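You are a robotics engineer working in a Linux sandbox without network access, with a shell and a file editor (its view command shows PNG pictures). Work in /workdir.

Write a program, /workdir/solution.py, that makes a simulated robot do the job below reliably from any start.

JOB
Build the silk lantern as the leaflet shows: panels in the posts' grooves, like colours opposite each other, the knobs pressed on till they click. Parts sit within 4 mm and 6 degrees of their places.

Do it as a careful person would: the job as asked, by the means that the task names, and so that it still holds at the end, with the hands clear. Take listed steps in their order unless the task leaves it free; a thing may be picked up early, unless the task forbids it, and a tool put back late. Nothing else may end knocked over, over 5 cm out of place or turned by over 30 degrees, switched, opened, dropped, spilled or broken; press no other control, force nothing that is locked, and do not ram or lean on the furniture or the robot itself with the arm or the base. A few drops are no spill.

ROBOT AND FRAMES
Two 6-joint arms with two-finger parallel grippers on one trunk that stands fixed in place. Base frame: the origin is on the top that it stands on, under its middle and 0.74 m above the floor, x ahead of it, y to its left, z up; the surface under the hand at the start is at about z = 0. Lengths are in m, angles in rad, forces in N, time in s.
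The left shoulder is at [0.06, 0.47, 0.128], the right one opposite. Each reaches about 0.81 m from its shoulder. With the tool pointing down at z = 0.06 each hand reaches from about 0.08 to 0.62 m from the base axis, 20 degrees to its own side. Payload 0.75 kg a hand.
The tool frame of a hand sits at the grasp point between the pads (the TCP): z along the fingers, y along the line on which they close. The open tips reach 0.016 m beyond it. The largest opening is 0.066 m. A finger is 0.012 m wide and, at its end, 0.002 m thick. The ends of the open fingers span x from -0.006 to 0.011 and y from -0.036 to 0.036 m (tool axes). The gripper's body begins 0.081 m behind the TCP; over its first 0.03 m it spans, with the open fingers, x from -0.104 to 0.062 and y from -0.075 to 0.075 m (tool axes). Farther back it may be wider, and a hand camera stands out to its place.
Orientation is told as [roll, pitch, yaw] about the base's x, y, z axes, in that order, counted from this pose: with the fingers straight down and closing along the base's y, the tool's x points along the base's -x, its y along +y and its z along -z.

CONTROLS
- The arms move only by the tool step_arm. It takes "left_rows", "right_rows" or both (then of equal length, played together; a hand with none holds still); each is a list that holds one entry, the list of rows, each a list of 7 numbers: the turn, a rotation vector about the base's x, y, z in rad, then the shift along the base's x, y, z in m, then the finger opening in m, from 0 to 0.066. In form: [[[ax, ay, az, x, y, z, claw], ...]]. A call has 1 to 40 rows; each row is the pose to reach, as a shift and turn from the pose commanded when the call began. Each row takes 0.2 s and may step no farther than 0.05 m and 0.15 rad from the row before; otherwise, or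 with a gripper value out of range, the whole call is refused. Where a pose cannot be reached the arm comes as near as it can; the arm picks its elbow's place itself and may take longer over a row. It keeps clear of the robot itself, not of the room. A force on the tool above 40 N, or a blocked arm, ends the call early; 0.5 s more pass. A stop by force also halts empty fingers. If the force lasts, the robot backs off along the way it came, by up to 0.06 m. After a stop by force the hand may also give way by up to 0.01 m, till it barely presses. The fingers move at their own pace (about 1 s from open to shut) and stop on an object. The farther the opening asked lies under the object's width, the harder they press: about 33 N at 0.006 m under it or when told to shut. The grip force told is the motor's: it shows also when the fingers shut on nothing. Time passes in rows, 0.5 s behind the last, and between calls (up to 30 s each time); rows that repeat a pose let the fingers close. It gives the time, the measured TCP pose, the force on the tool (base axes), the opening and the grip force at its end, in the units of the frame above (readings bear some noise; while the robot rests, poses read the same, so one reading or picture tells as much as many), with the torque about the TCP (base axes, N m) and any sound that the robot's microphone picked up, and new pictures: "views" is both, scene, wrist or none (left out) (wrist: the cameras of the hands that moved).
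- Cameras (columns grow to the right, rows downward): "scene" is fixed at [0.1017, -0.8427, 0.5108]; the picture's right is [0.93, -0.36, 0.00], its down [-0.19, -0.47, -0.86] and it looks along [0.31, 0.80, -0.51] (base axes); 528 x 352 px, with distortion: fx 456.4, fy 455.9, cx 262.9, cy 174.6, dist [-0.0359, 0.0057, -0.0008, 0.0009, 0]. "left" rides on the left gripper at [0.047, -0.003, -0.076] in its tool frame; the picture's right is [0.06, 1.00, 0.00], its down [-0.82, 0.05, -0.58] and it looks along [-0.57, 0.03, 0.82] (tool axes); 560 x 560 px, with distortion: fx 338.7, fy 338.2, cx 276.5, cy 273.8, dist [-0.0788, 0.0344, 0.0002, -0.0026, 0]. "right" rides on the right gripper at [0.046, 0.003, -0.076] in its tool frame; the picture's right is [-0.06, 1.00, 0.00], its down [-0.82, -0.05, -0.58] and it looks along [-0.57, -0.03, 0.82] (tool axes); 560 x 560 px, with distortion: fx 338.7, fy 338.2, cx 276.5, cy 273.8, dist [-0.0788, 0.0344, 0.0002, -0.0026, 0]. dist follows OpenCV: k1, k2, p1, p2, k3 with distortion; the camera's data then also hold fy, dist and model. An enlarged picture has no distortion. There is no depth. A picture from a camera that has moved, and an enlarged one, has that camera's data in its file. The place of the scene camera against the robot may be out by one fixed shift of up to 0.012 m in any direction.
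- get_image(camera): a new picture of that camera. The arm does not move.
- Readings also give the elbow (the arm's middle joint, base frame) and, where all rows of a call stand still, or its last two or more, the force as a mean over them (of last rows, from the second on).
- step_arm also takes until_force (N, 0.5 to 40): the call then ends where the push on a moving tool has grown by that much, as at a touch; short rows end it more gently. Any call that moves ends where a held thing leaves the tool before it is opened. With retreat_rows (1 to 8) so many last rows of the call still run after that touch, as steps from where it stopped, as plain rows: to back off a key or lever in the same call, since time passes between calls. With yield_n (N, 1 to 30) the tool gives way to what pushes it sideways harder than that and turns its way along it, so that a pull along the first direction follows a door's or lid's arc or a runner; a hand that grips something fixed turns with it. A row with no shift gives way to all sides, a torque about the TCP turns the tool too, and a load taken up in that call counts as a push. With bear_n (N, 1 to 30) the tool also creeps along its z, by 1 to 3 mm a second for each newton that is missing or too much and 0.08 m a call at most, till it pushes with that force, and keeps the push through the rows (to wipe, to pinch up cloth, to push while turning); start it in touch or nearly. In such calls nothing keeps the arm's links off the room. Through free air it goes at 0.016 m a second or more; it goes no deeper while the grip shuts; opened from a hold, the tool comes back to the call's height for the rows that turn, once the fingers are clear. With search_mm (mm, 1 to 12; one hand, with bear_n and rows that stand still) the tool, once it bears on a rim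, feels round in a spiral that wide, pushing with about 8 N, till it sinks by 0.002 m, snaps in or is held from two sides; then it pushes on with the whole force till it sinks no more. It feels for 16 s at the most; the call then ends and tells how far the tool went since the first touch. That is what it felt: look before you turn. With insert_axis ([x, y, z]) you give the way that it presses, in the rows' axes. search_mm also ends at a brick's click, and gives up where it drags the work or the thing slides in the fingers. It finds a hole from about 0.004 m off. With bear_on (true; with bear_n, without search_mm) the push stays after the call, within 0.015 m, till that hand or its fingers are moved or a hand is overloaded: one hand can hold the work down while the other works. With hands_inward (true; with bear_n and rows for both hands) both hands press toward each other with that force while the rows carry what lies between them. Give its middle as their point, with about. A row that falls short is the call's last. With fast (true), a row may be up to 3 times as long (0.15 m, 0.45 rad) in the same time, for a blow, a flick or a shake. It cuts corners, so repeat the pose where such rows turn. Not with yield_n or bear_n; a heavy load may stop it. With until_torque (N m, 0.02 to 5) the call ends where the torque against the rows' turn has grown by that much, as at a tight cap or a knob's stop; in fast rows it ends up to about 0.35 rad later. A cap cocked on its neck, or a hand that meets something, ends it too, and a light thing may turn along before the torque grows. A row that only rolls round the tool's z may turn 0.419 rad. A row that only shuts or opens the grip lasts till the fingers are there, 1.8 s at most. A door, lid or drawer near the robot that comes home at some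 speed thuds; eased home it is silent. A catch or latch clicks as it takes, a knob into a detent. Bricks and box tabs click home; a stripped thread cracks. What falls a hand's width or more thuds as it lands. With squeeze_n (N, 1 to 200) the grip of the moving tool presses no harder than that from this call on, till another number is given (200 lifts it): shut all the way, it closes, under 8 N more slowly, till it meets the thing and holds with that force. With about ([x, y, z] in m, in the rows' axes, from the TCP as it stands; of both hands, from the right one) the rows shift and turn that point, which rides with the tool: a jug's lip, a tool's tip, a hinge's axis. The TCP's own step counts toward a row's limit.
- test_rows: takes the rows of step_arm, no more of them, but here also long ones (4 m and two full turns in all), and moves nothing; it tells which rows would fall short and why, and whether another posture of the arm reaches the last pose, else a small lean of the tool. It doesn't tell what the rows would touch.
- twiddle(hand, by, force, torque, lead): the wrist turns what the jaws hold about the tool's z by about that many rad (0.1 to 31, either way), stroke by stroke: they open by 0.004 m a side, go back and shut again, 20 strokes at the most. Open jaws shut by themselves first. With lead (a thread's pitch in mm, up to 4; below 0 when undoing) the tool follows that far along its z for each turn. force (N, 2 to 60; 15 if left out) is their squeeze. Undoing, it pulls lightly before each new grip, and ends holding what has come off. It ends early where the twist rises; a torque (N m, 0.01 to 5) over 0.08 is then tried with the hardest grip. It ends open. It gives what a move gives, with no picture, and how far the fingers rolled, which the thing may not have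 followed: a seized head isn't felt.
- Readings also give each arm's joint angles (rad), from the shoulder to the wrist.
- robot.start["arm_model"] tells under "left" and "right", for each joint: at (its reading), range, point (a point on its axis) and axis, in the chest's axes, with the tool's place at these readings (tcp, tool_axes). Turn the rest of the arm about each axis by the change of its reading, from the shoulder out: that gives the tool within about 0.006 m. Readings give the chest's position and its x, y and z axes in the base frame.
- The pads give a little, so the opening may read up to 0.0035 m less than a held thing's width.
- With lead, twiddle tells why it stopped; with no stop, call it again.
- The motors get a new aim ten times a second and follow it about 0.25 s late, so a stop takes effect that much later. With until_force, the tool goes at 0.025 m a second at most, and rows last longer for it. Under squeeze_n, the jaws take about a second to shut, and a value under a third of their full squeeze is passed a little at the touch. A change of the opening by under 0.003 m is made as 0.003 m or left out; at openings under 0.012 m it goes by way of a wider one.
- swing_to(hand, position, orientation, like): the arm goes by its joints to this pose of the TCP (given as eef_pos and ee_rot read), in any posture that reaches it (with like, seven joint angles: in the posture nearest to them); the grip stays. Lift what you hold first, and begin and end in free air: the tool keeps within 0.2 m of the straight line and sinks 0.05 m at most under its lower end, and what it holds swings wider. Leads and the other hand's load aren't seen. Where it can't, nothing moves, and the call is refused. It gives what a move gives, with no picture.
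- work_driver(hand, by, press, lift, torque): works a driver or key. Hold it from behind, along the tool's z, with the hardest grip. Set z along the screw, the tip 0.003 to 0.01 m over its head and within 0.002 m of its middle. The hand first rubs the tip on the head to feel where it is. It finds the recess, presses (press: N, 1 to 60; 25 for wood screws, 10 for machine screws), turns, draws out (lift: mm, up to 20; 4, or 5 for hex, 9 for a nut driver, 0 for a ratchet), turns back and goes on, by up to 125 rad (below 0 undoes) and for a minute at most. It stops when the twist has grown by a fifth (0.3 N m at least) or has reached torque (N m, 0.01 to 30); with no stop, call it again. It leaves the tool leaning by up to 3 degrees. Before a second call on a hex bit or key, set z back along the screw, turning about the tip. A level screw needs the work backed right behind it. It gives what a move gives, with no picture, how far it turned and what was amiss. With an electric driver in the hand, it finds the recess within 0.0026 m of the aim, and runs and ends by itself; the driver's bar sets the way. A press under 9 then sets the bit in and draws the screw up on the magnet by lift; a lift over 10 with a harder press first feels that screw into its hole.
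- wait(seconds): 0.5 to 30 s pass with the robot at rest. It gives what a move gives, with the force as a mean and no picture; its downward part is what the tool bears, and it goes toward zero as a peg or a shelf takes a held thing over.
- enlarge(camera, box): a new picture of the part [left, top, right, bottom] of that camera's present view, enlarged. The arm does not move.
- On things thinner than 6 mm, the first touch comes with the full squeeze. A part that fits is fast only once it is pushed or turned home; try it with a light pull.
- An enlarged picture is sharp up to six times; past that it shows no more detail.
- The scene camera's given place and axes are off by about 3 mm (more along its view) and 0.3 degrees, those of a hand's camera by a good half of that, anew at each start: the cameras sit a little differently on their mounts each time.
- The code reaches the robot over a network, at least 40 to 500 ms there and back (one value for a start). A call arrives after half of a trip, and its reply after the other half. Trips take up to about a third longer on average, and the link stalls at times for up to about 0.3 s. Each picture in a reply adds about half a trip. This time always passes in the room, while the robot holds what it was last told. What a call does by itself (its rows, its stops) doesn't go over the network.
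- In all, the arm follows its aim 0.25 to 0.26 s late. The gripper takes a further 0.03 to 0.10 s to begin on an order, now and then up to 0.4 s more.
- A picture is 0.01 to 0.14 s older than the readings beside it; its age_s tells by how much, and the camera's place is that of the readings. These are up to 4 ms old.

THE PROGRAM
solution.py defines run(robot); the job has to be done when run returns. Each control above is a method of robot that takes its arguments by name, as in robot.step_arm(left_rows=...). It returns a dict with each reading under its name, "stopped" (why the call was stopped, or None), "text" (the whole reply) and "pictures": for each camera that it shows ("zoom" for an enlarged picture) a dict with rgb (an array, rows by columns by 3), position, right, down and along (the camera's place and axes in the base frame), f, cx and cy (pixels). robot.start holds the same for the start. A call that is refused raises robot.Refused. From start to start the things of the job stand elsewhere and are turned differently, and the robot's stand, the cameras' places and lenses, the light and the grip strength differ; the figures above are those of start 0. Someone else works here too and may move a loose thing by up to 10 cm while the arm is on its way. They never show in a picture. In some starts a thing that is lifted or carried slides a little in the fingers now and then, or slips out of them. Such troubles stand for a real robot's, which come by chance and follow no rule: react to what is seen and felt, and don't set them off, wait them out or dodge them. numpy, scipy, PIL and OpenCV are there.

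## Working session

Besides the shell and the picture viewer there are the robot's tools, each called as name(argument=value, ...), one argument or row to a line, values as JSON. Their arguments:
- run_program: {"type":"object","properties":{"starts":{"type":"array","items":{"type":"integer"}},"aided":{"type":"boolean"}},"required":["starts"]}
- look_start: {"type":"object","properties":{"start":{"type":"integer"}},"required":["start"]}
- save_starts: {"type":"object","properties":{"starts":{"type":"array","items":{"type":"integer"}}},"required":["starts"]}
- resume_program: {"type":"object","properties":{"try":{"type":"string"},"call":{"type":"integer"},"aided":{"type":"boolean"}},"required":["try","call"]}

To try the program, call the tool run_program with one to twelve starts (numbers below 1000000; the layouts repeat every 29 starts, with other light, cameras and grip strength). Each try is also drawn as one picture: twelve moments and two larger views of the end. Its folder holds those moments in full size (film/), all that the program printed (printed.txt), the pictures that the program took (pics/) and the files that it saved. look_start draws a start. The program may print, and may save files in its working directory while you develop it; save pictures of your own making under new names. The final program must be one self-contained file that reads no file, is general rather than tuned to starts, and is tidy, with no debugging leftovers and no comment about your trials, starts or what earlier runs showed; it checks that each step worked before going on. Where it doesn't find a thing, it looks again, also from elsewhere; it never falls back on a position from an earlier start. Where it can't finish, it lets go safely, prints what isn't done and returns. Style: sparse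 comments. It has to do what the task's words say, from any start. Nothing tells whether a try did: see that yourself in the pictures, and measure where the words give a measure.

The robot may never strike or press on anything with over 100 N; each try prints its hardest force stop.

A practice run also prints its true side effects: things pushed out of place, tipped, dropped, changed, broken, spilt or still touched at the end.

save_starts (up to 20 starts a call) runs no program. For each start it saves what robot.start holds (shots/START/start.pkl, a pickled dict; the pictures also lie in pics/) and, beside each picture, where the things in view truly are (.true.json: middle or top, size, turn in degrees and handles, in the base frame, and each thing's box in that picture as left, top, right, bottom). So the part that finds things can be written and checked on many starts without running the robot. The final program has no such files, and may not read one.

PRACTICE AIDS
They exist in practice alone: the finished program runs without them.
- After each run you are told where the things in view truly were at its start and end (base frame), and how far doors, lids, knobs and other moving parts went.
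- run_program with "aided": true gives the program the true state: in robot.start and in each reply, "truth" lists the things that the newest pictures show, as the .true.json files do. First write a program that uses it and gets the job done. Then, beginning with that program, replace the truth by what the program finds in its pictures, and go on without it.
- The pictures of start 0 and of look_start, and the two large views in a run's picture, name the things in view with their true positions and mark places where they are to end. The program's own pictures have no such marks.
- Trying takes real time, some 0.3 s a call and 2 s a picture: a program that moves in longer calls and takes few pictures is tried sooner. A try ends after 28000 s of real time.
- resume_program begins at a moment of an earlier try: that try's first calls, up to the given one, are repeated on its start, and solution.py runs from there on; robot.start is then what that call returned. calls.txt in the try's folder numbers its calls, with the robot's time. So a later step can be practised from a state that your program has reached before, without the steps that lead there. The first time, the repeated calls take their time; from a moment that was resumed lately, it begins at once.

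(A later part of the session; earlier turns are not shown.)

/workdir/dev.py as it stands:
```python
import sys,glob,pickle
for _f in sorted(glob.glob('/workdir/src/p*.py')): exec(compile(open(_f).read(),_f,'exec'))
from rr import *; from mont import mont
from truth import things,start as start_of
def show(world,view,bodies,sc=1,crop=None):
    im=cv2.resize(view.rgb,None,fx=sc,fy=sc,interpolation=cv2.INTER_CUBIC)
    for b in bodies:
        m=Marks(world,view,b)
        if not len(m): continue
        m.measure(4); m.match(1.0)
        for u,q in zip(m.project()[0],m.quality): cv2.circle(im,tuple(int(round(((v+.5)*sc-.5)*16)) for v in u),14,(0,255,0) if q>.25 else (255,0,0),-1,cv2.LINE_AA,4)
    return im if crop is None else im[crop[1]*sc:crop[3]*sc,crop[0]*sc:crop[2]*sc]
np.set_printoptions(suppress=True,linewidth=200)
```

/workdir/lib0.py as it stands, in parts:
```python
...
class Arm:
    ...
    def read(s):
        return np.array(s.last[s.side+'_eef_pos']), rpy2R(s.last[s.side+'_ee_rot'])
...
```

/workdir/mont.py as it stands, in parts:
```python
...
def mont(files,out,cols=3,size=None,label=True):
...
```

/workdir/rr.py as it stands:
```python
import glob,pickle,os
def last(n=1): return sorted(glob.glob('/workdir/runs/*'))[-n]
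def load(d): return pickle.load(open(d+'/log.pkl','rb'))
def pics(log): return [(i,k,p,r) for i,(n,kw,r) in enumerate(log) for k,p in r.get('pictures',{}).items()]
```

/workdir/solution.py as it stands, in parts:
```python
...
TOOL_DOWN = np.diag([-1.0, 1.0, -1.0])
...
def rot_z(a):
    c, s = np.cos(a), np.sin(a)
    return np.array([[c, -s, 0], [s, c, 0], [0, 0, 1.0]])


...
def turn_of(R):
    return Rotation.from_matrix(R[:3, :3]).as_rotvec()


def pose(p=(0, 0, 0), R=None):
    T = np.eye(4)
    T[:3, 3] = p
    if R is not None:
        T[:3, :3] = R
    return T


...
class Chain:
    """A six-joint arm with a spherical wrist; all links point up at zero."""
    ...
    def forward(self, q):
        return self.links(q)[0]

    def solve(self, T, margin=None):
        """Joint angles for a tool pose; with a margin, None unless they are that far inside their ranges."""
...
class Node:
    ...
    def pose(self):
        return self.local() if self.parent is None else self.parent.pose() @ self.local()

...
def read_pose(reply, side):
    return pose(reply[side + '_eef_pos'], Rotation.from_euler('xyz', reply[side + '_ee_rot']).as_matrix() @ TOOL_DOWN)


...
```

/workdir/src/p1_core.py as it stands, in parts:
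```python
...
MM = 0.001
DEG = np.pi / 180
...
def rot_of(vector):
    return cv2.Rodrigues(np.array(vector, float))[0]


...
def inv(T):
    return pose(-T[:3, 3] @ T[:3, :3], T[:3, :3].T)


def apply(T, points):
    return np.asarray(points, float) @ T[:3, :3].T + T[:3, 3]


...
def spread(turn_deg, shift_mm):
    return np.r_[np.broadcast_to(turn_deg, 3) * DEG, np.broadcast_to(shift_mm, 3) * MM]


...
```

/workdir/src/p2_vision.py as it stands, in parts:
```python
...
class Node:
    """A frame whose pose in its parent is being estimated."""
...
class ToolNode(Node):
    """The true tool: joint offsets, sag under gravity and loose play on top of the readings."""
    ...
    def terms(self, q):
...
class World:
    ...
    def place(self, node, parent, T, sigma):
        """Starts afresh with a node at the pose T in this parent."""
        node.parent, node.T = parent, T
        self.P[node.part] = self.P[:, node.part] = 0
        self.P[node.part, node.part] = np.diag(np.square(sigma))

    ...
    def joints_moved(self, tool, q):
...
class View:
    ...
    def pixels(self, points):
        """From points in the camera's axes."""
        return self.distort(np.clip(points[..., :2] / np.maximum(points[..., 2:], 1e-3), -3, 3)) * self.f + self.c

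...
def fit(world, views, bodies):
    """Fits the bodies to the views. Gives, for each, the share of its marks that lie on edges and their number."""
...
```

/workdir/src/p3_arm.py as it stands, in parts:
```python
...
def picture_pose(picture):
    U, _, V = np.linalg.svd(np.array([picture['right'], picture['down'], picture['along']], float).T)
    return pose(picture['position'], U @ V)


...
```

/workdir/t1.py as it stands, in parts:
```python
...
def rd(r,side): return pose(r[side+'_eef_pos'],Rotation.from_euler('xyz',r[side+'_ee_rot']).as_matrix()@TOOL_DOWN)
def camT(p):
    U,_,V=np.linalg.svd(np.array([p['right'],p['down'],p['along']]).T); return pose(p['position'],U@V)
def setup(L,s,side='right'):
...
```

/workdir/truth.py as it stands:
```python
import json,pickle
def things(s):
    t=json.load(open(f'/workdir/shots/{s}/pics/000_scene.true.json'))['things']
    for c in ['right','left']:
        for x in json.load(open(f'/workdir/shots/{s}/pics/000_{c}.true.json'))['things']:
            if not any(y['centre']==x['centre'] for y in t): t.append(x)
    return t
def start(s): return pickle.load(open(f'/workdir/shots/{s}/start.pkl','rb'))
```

```bash
cd /workdir && cat > e6.py <<'E'
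def run(robot):
    ch=Chain(robot.start,'right'); rec=[]; st={}
    def rq(r): return ch.solve(read_pose(r,'right'))
    def sync(T):
        r=robot.swing_to(hand='right',position=T[:3,3].tolist(),orientation=Rotation.from_matrix(T[:3,:3]@TOOL_DOWN.T).as_euler('xyz').tolist()); st['T']=T; rec.append(('swing',ch.solve(T),rq(r),r['clock']))
    def send(qs,tag):
        C=st['T']; P=[ch.forward(q) for q in qs]
        r=robot.step_arm(right_rows=[[np.r_[turn_of(T[:3,:3]@C[:3,:3].T),T[:3,3]-C[:3,3],0.066].tolist() for T in P]]); st['T']=P[-1]
        rec.append((tag,qs[-1],rq(r),r['clock']))
    def wait(tag):
        r=robot.wait(seconds=2); rec.append((tag,ch.solve(st['T']),rq(r),r['clock']))
    rng=np.random.default_rng(1)
    for T in (pose((0.33,-0.25,0.24),rot_z(0.5)@TOOL_DOWN),pose((0.42,-0.18,0.21),rot_z(1.9)@TOOL_DOWN)):
        sync(T); wait('wait'); q=ch.solve(T); sg=np.array([1,-1,1,1,-1,1])
        for d,n in ((1,22),(-1,44),(1,30)):
            for k in range(n):
                q=q+d*sg*1e-3; send([q],'stair')
            wait('wait')
        q0=ch.solve(T)
        for k in range(16):
            q=q0+rng.normal(size=6)*0.012; send([q],'jump')
            B=np.array([9,20,20,10,10,9])*1e-3; n=12
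            send([q+B*sg*(-1)**i*(1-0.8*i/n) for i in range(n) for _ in range(2)]+[q],'dither')
        for k in range(16):
            q=q0+rng.normal(size=6)*0.004; send([q-sg*0.03],'back')
            send([q-sg*0.03*(1-i/6) for i in range(1,7)] if k%2 else [q-sg*0.03*f for f in (.5,.2,.1,.05,.02,0)],'ramp%d'%(k%2))
    import pickle; pickle.dump(rec,open('rec.pkl','wb'))
E
cat src/p*.py e6.py > solution.py
```

```text
(no output)
```

run_program(
  starts=[3],
)

```text
start 3: the program ran to its end; ended at 499 s after 330 calls; force stops 0; side effects: none; picture: runs/008_start3/film.png
truly, at the start (base frame, m): lantern base middle [0.465, -0.208, 0.015], turned -91.0 degrees; battery candle middle [0.638, -0.464, 0.033], turned -34.0 degrees; grooved post middle [0.379, -0.361, 0.088], turned -89.0 degrees; grooved post middle [0.381, -0.421, 0.088], turned 1.0 degrees; grooved post middle [0.441, -0.42, 0.088], turned -89.0 degrees; grooved post middle [0.439, -0.36, 0.088], turned -179.0 degrees; pink silk panel middle [0.453, 0.162, 0.065], turned 5.0 degrees; teal silk panel middle [0.456, 0.121, 0.065], turned 5.0 degrees; pink silk panel middle [0.464, 0.025, 0.065], turned 5.0 degrees; teal silk panel middle [0.46, 0.075, 0.065], turned 5.0 degrees; lantern frame middle [0.2, 0.116, 0.006], turned -136.0 degrees; brass knob middle [0.401, -0.072, 0.013], turned 49.0 degrees; brass knob middle [0.275, -0.353, 0.013], turned -94.0 degrees; brass knob middle [0.497, -0.35, 0.013], turned -42.0 degrees; brass knob middle [0.582, -0.47, 0.013], turned -66.0 degrees; panel holder middle [0.458, 0.096, 0.014], turned -85.0 degrees
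truly, at the end (base frame, m): lantern base middle [0.465, -0.208, 0.015], turned -91.0 degrees; battery candle middle [0.638, -0.464, 0.033], turned -34.0 degrees; grooved post middle [0.379, -0.361, 0.088], turned -89.0 degrees; grooved post middle [0.381, -0.421, 0.088], turned 1.0 degrees; grooved post middle [0.441, -0.42, 0.088], turned -89.0 degrees; grooved post middle [0.439, -0.36, 0.088], turned -179.0 degrees; pink silk panel middle [0.453, 0.162, 0.065], turned 5.0 degrees; teal silk panel middle [0.456, 0.121, 0.065], turned 5.0 degrees; pink silk panel middle [0.464, 0.025, 0.065], turned 5.0 degrees; teal silk panel middle [0.46, 0.075, 0.065], turned 5.0 degrees; lantern frame middle [0.2, 0.116, 0.006], turned -136.0 degrees; brass knob middle [0.401, -0.072, 0.013], turned 49.0 degrees; brass knob middle [0.275, -0.353, 0.013], turned -94.0 degrees; brass knob middle [0.497, -0.35, 0.013], turned -42.0 degrees; brass knob middle [0.582, -0.47, 0.013], turned -66.0 degrees; panel holder middle [0.458, 0.096, 0.014], turned -85.0 degrees
```

```bash
cd /workdir && cat > a1.py <<'E'
exec(open('dev.py').read())
rec=pickle.load(open(last()+'/rec.pkl','rb')); ch=Chain(start_of(3),'right')
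h=len(rec)//2
im=np.full((600,1200,3),255,np.uint8)
for p,R in enumerate((rec[:h],rec[h:])):
    q0=R[0][1]; print('pose',q0.round(2),'swing',((R[0][1]-R[0][2])*1e3).round(1))
    S=[r for r in R if r[0] in('stair','wait')]
    for j in range(6):
        o=np.array([100+200*j,150+300*p]); cv2.line(im,tuple(o+[-95,95]),tuple(o+[95,-95]),(200,200,200))
        pts=[o+np.array([(r[1][j]-q0[j]),-(r[2][j]-q0[j])])*4000 for r in S]
        cv2.polylines(im,[np.int32(pts)],False,(0,0,200),1,cv2.LINE_AA)
        for r,u in zip(S,pts):
            if r[0]=='wait': cv2.circle(im,tuple(np.int32(u)),3,(255,0,0),-1)
    for tag in('jump','dither','back','ramp0','ramp1'):
        e=np.array([r[1]-r[2] for r in R if r[0]==tag])*1e3; d=np.array([ch.forward(r[2])[:3,3]-ch.forward(r[1])[:3,3] for r in R if r[0]==tag])*1e3
        print('%7s'%tag,'mean',e.mean(0).round(1),'std',e.std(0).round(1),'pos',d.mean(0).round(1),d.std(0).round(2))
cv2.imwrite('v/a.png',im[...,::-1])
E
python a1.py
```

```text
pose [ 0.68 -0.04  1.57  0.    1.6   0.18] swing [ 1.1 -2.2 -2.1  3.3 -5.4 -0.7]
   jump mean [ -1.4 -13.4  -7.2   1.5   0.5  -1.7] std [2.7 8.5 4.7 3.9 3.9 2.2] pos [ 0.   0.3 -6.8] [1.07 1.13 2.63]
 dither mean [ -0.3 -13.5  -7.8   2.2   0.9  -1.1] std [1.3 2.3 2.3 1.2 2.  2. ] pos [ 0.3 -0.2 -7.1] [0.51 0.37 0.6 ]
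   back mean [ -2.4  -3.2 -16.   -2.9   6.   -3.8] std [1.7 2.3 3.6 1.7 2.7 2.7] pos [-2.1  0.2 -5.9] [0.59 0.48 0.49]
  ramp0 mean [  1.8 -24.6  -2.2   4.9  -2.8   1.1] std [1.1 2.1 2.6 1.4 3.  1.4] pos [ 2.3 -0.2 -9.2] [0.27 0.21 0.23]
  ramp1 mean [  1.  -26.3  -0.5   4.6  -3.9  -1.3] std [1.4 1.6 2.3 2.  2.7 2. ] pos [ 2.3  0.2 -9.3] [0.29 0.3  0.28]
pose [ 0.68  0.37  1.13  0.    1.65 -1.22] swing [ -1.   -3.1 -17.   -0.2   5.2  -8.1]
   jump mean [ -1.1 -16.3  -6.3   1.6  -2.7  -1. ] std [3.1 9.3 6.6 3.7 5.  2.6] pos [-0.4 -0.1 -9.4] [1.53 1.78 4.16]
 dither mean [ -0.7 -16.3  -8.3   1.5  -1.6  -1.3] std [1.2 2.5 3.2 1.5 2.5 2.4] pos [ -0.4  -0.3 -10. ] [0.54 0.61 1.38]
   back mean [  0.   -3.2 -19.2  -2.4   7.   -3.6] std [1.3 5.1 5.6 2.  3.4 1.9] pos [-1.7 -0.7 -7.2] [0.74 0.63 1.38]
  ramp0 mean [  1.6 -31.2  -0.1   5.1  -5.9  -0. ] std [1.6 2.2 5.4 1.5 4.3 1.9] pos [  2.   -0.7 -14.5] [0.48 0.72 0.96]
  ramp1 mean [  1.4 -30.9  -1.4   5.6  -5.3  -1.1] std [0.9 1.9 3.8 1.8 3.2 2.8] pos [  1.9  -0.7 -14.7] [0.47 0.42 1.07]
```

View /workdir/v/a.png

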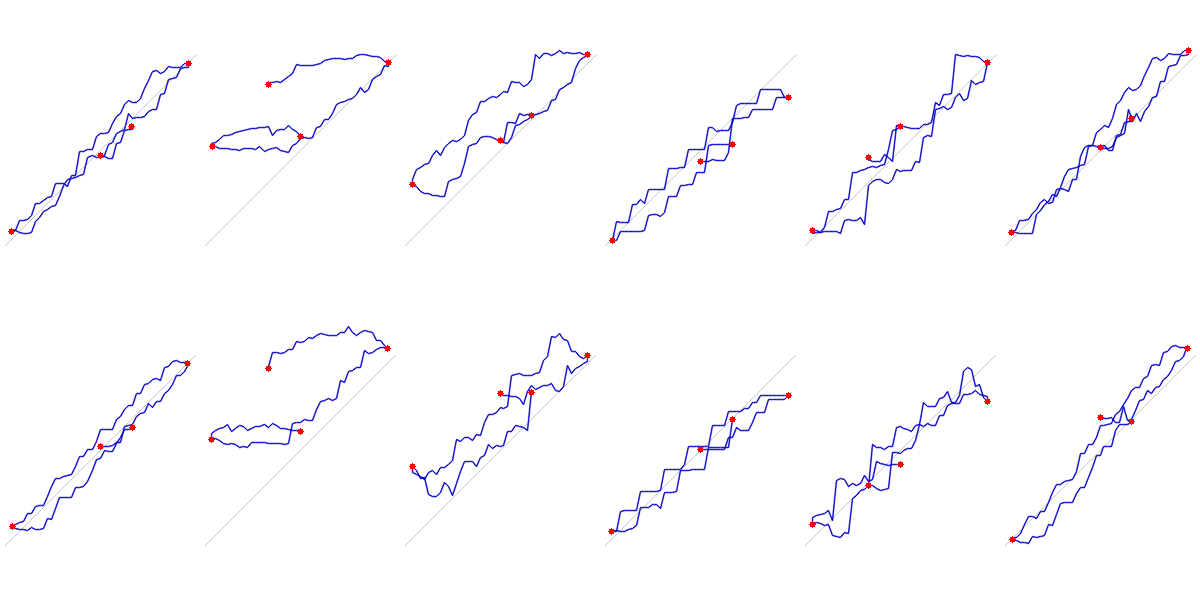

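```bash
cd /workdir && cat > a2.py <<'E'
exec(open('t1.py').read().split("if __name__")[0])
import sys
ToolNode.PLAY=np.array([.5,.4,.5,.8,.8,.8])*DEG
for s in map(int,sys.argv[1:]):
    L=load(f'runs/007_start{s}'); w,ch,tool,cam,fing,B=setup(L,s); rec=pickle.load(open(f'runs/007_start{s}/rec.pkl','rb')); out=[]
    r0=L[0][2]; items=[]
    for i,(n,kw,r) in enumerate(L):
        if 'right_eef_pos' in r: r0=r
        if i and 'right' in r.get('pictures',{}):
            p=r['pictures']['right']; q=ch.solve(rd(r0,'right')); w.joints_moved(tool,q); v=View(p,cam)
            f=fit(w,[v],list(B.values())+(fing if len(items)<2 else [])); items.append((i,q,p,cam.pose(),f[B[[k for k in B if 'base' in k][0]]]))
    print(s,'tool',(tool.T[:10]/DEG).round(2),'base',np.round([it[4][0] for it in items],1))
    for b in B.values(): w.place(b,None,b.T,spread(.001,.001))
    free=Node(w,'free',None,pose(),spread(1,1))
    for i,q,p,T,_ in items:
        w.joints_moved(tool,q)
        for k in range(2):
            w.place(free,None,T,spread(.25,.8)); v=View(p,free); f=fit(w,[v],list(B.values())); T=free.T
        hist=[(x[2],x[3],x[4],x[5]) for x in rec if x[1]<i]
        out.append((q,camT(p),T,w.P[free.part,free.part].copy(),hist))
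    pickle.dump((out,inv(rd(L[0][2],'right'))@camT(L[0][2]['pictures']['right']),cam.T),open(f'v/cal{s}.pkl','wb')); del L
E
(OMP_NUM_THREADS=1 python a2.py 1 3 & OMP_NUM_THREADS=1 python a2.py 12 24; wait)
```

```text
12 tool [ 0.2  -0.21  0.24  0.99 -1.11  0.44 -0.02 -0.18  0.04  0.41] base [0.8 0.8 0.8 0.8 1.  1.  1.  1.  0.9 1.  0.9 1.  1.  1.  1.  1.  0.9 0.9 0.9 0.9 0.9 0.9 0.9 0.9 0.9 0.9 0.9 0.9 1.  1.  1.  1.  1.  1.  1.  1.  1.  1.  1.  1.  1.  1.  1.  1. ]
24 tool [-0.97 -0.3   0.21  1.89  0.29 -1.71  0.01  0.11  0.05  0.08] base [1.  1.  1.  1.  1.  1.  0.9 1.  1.  1.  1.  1.  0.9 0.9 0.8 0.8 1.  1.  1.  1.  1.  0.9 1.  1.  1.  1.  1.  1.  0.9 0.9 0.9 0.9 0.8 0.8 0.8 0.8 1.  1.  1.  1.  0.9 0.9 0.9 0.9]
1 tool [-0.72  0.16 -0.07  1.    1.25  1.53 -0.27 -0.13 -0.28  0.02] base [1.  0.9 1.  1.  0.9 0.9 0.8 0.8 0.8 0.8 0.8 0.8 0.8 0.9 0.9 0.9 0.9 0.9 0.9 0.9 0.9 0.9 0.9 0.9 0.9 1.  1.  1.  0.9 0.9 0.9 0.9 0.9 0.9 0.9 0.9 0.9 0.9 0.9 1.  1.  1.  1.  1. ]
3 tool [-1.1  -0.65  0.47  3.54 -1.04  1.3  -0.12 -0.07 -0.    0.31] base [0.9 0.9 0.9 0.9 0.9 0.9 0.9 0.9 0.8 0.8 0.8 0.8 0.8 0.9 0.9 0.9 0.8 0.9 0.9 0.9 0.9 0.9 0.9 0.9 0.8 0.8 0.8 0.8 0.8 0.8 0.8 0.8 0.8 0.8 0.8 0.8 0.9 0.9 0.9 0.9 0.9 0.9 0.9 0.9]
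```

```bash
cd /workdir && cat > a3.py <<'E'
exec(open('dev.py').read())
from scipy.optimize import least_squares
for s in (1,3,12,24):
    out,m0,m1=pickle.load(open(f'v/cal{s}.pkl','rb')); ch=Chain(start_of(s),'right'); w=World(); tool=ToolNode(w,'t',None,ch,out[0][0])
    G=[tool.terms(o[0])[:,6:10] for o in out]
    def playstate(hist,width):
        st=np.zeros(6)
        for q0,qt,qr,qc in hist: st=np.clip(st+(qr-q0)/width,-1,1)
        return st
    PS=[playstate(o[4],0.004) for o in out]
    Wh=[np.linalg.cholesky(np.linalg.inv(o[3]+np.diag(spread(.01,.05)**2))).T for o in out]
    def tw(d): return pose(d[3:],rot_of(d[:3]))
    def res(x,use,raw=False):
        r=[]
        for o,g,ps,W in zip(out,G,PS,Wh):
            q=o[0]+x[:6]+use[0]*g@x[6:10]+use[1]*ps*x[22:28]+use[3]*(o[0]-out[0][0])*x[28:34]+use[4]*np.r_[0,np.tanh(g.sum(1)[1:5]*20)*x[34:38],0]
            T=tw(x[16:22]*use[2])@ch.forward(q)@m0@tw(x[10:16]); D=inv(o[2])@T
            d=np.r_[turn_of(D),D[:3,3]]
            if raw:
                pt=np.array([0,-.06,.22]); r.append(np.r_[d[:3]/DEG,d[3:]/MM,(apply(D,pt)-pt)/MM])
            else: r.append(W@d)
        if raw: return np.array(r)
        return np.r_[np.concatenate(r)/3,x/np.r_[[.03]*10,spread(.5,3),spread(.5,4),[.01]*6,[.02]*6,[.01]*4]]
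    print('start',s,'meas sd',(np.sqrt(np.mean([np.diag(o[3]) for o in out],0))/spread(1,1)).round(2))
    for name,use in (('off',(0,0,0,0,0)),('sag',(1,0,0,0,0)),('sag+play',(1,1,0,0,0)),('+stand',(1,1,1,0,0)),('+scale',(1,1,1,1,0)),('+gsign',(1,1,1,1,1))):
        o=least_squares(res,np.zeros(38),args=(use,),x_scale=.01); R=res(o.x,use,True)
        within=(R.reshape(11,4,9)-R.reshape(11,4,9).mean(1,keepdims=True)).std((0,1))
        print('  %9s'%name,'cost %.0f'%o.cost,'rms',R.std(0).round(2),'within',within[6:].round(2))
    x=o.x; print('  off',(x[:6]/DEG).round(2),'sag',(x[6:10]/DEG).round(2),'mount',(x[10:16]/spread(1,1)).round(2),'stand',(x[16:22]/spread(1,1)).round(2),'\n  play',(x[22:28]/DEG).round(2),'scale',x[28:34].round(3),'gs',(x[34:]/DEG).round(2))
E
python a3.py
```

```text
start 1 meas sd [0.04 0.04 0.02 0.27 0.27 0.1 ]
        off cost 365 rms [0.16 0.23 0.17 1.49 0.81 0.37 0.57 0.47 0.39] within [0.21 0.22 0.2 ]
        sag cost 286 rms [0.12 0.22 0.15 1.48 0.81 0.31 0.58 0.47 0.29] within [0.21 0.22 0.19]
   sag+play cost 275 rms [0.12 0.22 0.14 1.48 0.79 0.31 0.59 0.45 0.3 ] within [0.22 0.2  0.2 ]
     +stand cost 141 rms [0.1  0.13 0.08 0.86 0.55 0.23 0.41 0.3  0.26] within [0.21 0.21 0.2 ]
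     +scale cost 137 rms [0.1  0.13 0.07 0.9  0.56 0.23 0.43 0.32 0.26] within [0.21 0.21 0.2 ]
     +gsign cost 137 rms [0.1  0.13 0.07 0.91 0.56 0.23 0.43 0.32 0.26] within [0.21 0.21 0.2 ]
  off [-0.37  0.18  0.17  1.22  0.89  2.05] sag [0.21 0.04 0.36 0.  ] mount [-0.13 -0.19  0.06  0.66  0.07 -3.42] stand [ 0.28 -0.2   0.29  2.83 -2.57  0.68] 
  play [ 0.01  0.01  0.01  0.01  0.01 -0.01] scale [-0.003 -0.005 -0.001  0.007  0.001  0.   ] gs [ 0.01  0.02 -0.01 -0.01]
start 3 meas sd [0.05 0.05 0.03 0.36 0.33 0.14]
        off cost 568 rms [0.15 0.21 0.17 1.51 1.29 0.97 0.83 0.91 0.97] within [0.31 0.2  0.18]
        sag cost 245 rms [0.15 0.23 0.12 1.46 1.02 0.35 0.68 0.53 0.33] within [0.31 0.19 0.16]
   sag+play cost 232 rms [0.16 0.24 0.12 1.46 1.02 0.34 0.65 0.53 0.32] within [0.29 0.2  0.17]
     +stand cost 147 rms [0.11 0.17 0.09 1.   0.62 0.38 0.47 0.28 0.37] within [0.3  0.18 0.16]
     +scale cost 133 rms [0.11 0.17 0.09 1.   0.6  0.36 0.48 0.28 0.34] within [0.3  0.18 0.15]
     +gsign cost 133 rms [0.11 0.17 0.09 1.   0.6  0.36 0.47 0.28 0.34] within [0.3  0.18 0.15]
  off [-0.6   0.61 -0.96  3.27 -1.15  1.72] sag [-1.62  0.92 -0.71 -0.5 ] mount [ 0.04 -0.04  0.12  1.03  0.39 -4.55] stand [ 0.14  0.3  -0.26 -1.35 -2.4  -0.4 ] 
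  play [-0.    0.01  0.01  0.01 -0.   -0.01] scale [ 0.004  0.023  0.001 -0.006 -0.002  0.001] gs [ 0.07 -0.11  0.01  0.  ]
start 12 meas sd [0.04 0.04 0.03 0.28 0.3  0.13]
        off cost 357 rms [0.11 0.11 0.11 1.09 0.78 0.84 0.68 0.58 0.88] within [0.2  0.22 0.15]
        sag cost 198 rms [0.09 0.14 0.09 1.05 0.64 0.48 0.53 0.43 0.51] within [0.2  0.21 0.15]
   sag+play cost 196 rms [0.09 0.14 0.09 1.05 0.63 0.49 0.52 0.43 0.51] within [0.21 0.21 0.16]
     +stand cost 116 rms [0.08 0.11 0.06 0.72 0.44 0.26 0.38 0.29 0.27] within [0.21 0.2  0.15]
     +scale cost 111 rms [0.08 0.1  0.06 0.72 0.42 0.23 0.39 0.27 0.24] within [0.21 0.2  0.15]
     +gsign cost 109 rms [0.07 0.1  0.06 0.71 0.42 0.23 0.38 0.27 0.24] within [0.21 0.2  0.15]
  off [ 0.22 -0.28 -0.16  0.72 -1.66  0.28] sag [-0.45  0.2  -1.67  0.02] mount [-0.18  0.21  0.17  0.17  3.31 -0.13] stand [-0.05  0.12 -0.31 -2.35 -1.96 -0.96] 
  play [-0.02  0.   -0.01 -0.   -0.01 -0.02] scale [-0.003  0.004  0.001 -0.023  0.003 -0.001] gs [ 0.45 -0.02  0.03 -0.02]
start 24 meas sd [0.06 0.06 0.03 0.37 0.35 0.14]
        off cost 149 rms [0.12 0.12 0.09 0.57 0.63 0.42 0.31 0.28 0.41] within [0.18 0.17 0.21]
        sag cost 124 rms [0.1  0.11 0.09 0.59 0.57 0.44 0.25 0.26 0.42] within [0.18 0.18 0.21]
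   sag+play cost 118 rms [0.1  0.12 0.09 0.62 0.56 0.41 0.26 0.25 0.39] within [0.18 0.17 0.23]
     +stand cost 109 rms [0.11 0.13 0.08 0.71 0.59 0.34 0.3  0.26 0.34] within [0.18 0.18 0.22]
     +scale cost 108 rms [0.1  0.13 0.08 0.72 0.57 0.33 0.3  0.25 0.32] within [0.18 0.17 0.22]
     +gsign cost 108 rms [0.1  0.13 0.08 0.73 0.57 0.33 0.3  0.25 0.31] within [0.18 0.17 0.22]
  off [-0.85 -0.54 -0.32  1.99  0.66 -1.49] sag [-0.09  0.28  0.38  0.09] mount [-0.32  0.15 -0.07  0.57  2.07 -1.41] stand [-0.28  0.41 -0.04  0.32 -0.9  -4.33] 
  play [ 0.02  0.    0.01 -0.    0.01  0.  ] scale [ 0.001  0.001 -0.001  0.014 -0.004  0.   ] gs [-0.06 -0.04 -0.01 -0.01]
```

```bash
cd /workdir && cat > a1.py <<'E'
exec(open('dev.py').read())
ims=[]
for s in (0,3,7,12,17,22):
    st=start_of(s); p=st['pictures']['scene']; v=View(p,None); C=inv(picture_pose(p)); im=cv2.resize(p['rgb'],None,fx=1.2,fy=1.2)
    for side in('left','right'):
        T=read_pose(st,side)
        for lo,hi in(((-104,-75,-111),(62,75,-81)),((-45,-45,-230),(45,45,-111))):
            P=np.array(list(itertools.product(*zip(lo,hi))),float)
            for a,b in itertools.combinations(P,2):
                if (a!=b).sum()==1:
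                    u=v.pixels(apply(C@T,np.array([a,b])*MM))*1.2; cv2.line(im,tuple(np.int32(u[0])),tuple(np.int32(u[1])),(255,0,0),1)
    ims.append(im)
mont(ims,'v/a.png',2,None) if 0 else cv2.imwrite('v/a.png',np.vstack([np.hstack(ims[i:i+2]) for i in(0,2,4)])[...,::-1])
print(np.array(st['arm_model']['right']['range']))
for s in range(29):
    st=start_of(s); print(s,st['right_eef_pos'],st['right_ee_rot'],st['left_eef_pos'],st['left_ee_rot']) if s%3==0 else 0
E
python a1.py; cat mont.py
```

```text
[[-3.05433  3.05433]
 [-1.81514  1.22173]
 [ 0.       0.     ]
 [ 0.03491  3.10669]
 [-3.05433  3.05433]
 [-1.8326   2.19911]
 [-3.05433  3.05433]]
0 [0.3125, -0.2783, 0.3308] [-0.009, 0.01, 0.002] [0.3954, 0.4708, 0.2034] [-0.002, 0.014, -0.002]
3 [0.3444, -0.4009, 0.3214] [-0.005, 0.012, -0.002] [0.3504, 0.041, 0.2179] [0.014, 0.01, -0.005]
6 [0.4165, -0.4193, 0.2695] [0.0, 0.015, 0.002] [0.3966, 0.4694, 0.2643] [0.004, 0.012, 0.0]
9 [0.2756, -0.3149, 0.3282] [-0.009, 0.009, 0.002] [0.3953, 0.471, 0.2036] [0.002, 0.014, 0.0]
12 [0.3397, -0.4442, 0.2575] [-0.004, 0.01, 0.0] [0.4094, 0.5666, 0.2065] [-0.006, 0.028, 0.004]
15 [0.3152, -0.4634, 0.2818] [-0.004, 0.01, 0.0] [0.3963, 0.471, 0.2773] [0.002, 0.014, 0.0]
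18 [0.3331, -0.2525, 0.2695] [-0.01, 0.01, 0.003] [0.3453, 0.0703, 0.2436] [0.016, 0.01, -0.004]
21 [0.3397, -0.4129, 0.325] [-0.005, 0.011, 0.002] [0.395, 0.4699, 0.2031] [0.002, 0.014, 0.002]
24 [0.3676, -0.3172, 0.2559] [-0.009, 0.012, 0.002] [0.3514, 0.0305, 0.2138] [0.021, 0.014, -0.005]
27 [0.3043, -0.3923, 0.2694] [-0.007, 0.012, 0.0] [0.3965, 0.4707, 0.2648] [0.0, 0.012, 0.0]
import sys
from PIL import Image, ImageDraw
def mont(files,out,cols=3,size=None,label=True):
    ims=[Image.open(f).convert('RGB') if isinstance(f,str) else Image.fromarray(f) for f in files]
    if size: ims=[i.resize((size,int(size*i.height/i.width)),Image.LANCZOS) for i in ims]
    w=max(i.width for i in ims); h=max(i.height for i in ims)
    M=Image.new('RGB',(w*cols,h*((len(ims)+cols-1)//cols)))
    for k,i in enumerate(ims):
        if label and isinstance(files[k],str): ImageDraw.Draw(i).text((3,3),files[k].split('/')[-1],fill=(255,0,0))
        M.paste(i,(k%cols*w,k//cols*h))
    M.save(out)
if __name__=='__main__':
    mont(sys.argv[4:],sys.argv[1],int(sys.argv[2]),int(sys.argv[3]) or None)
```

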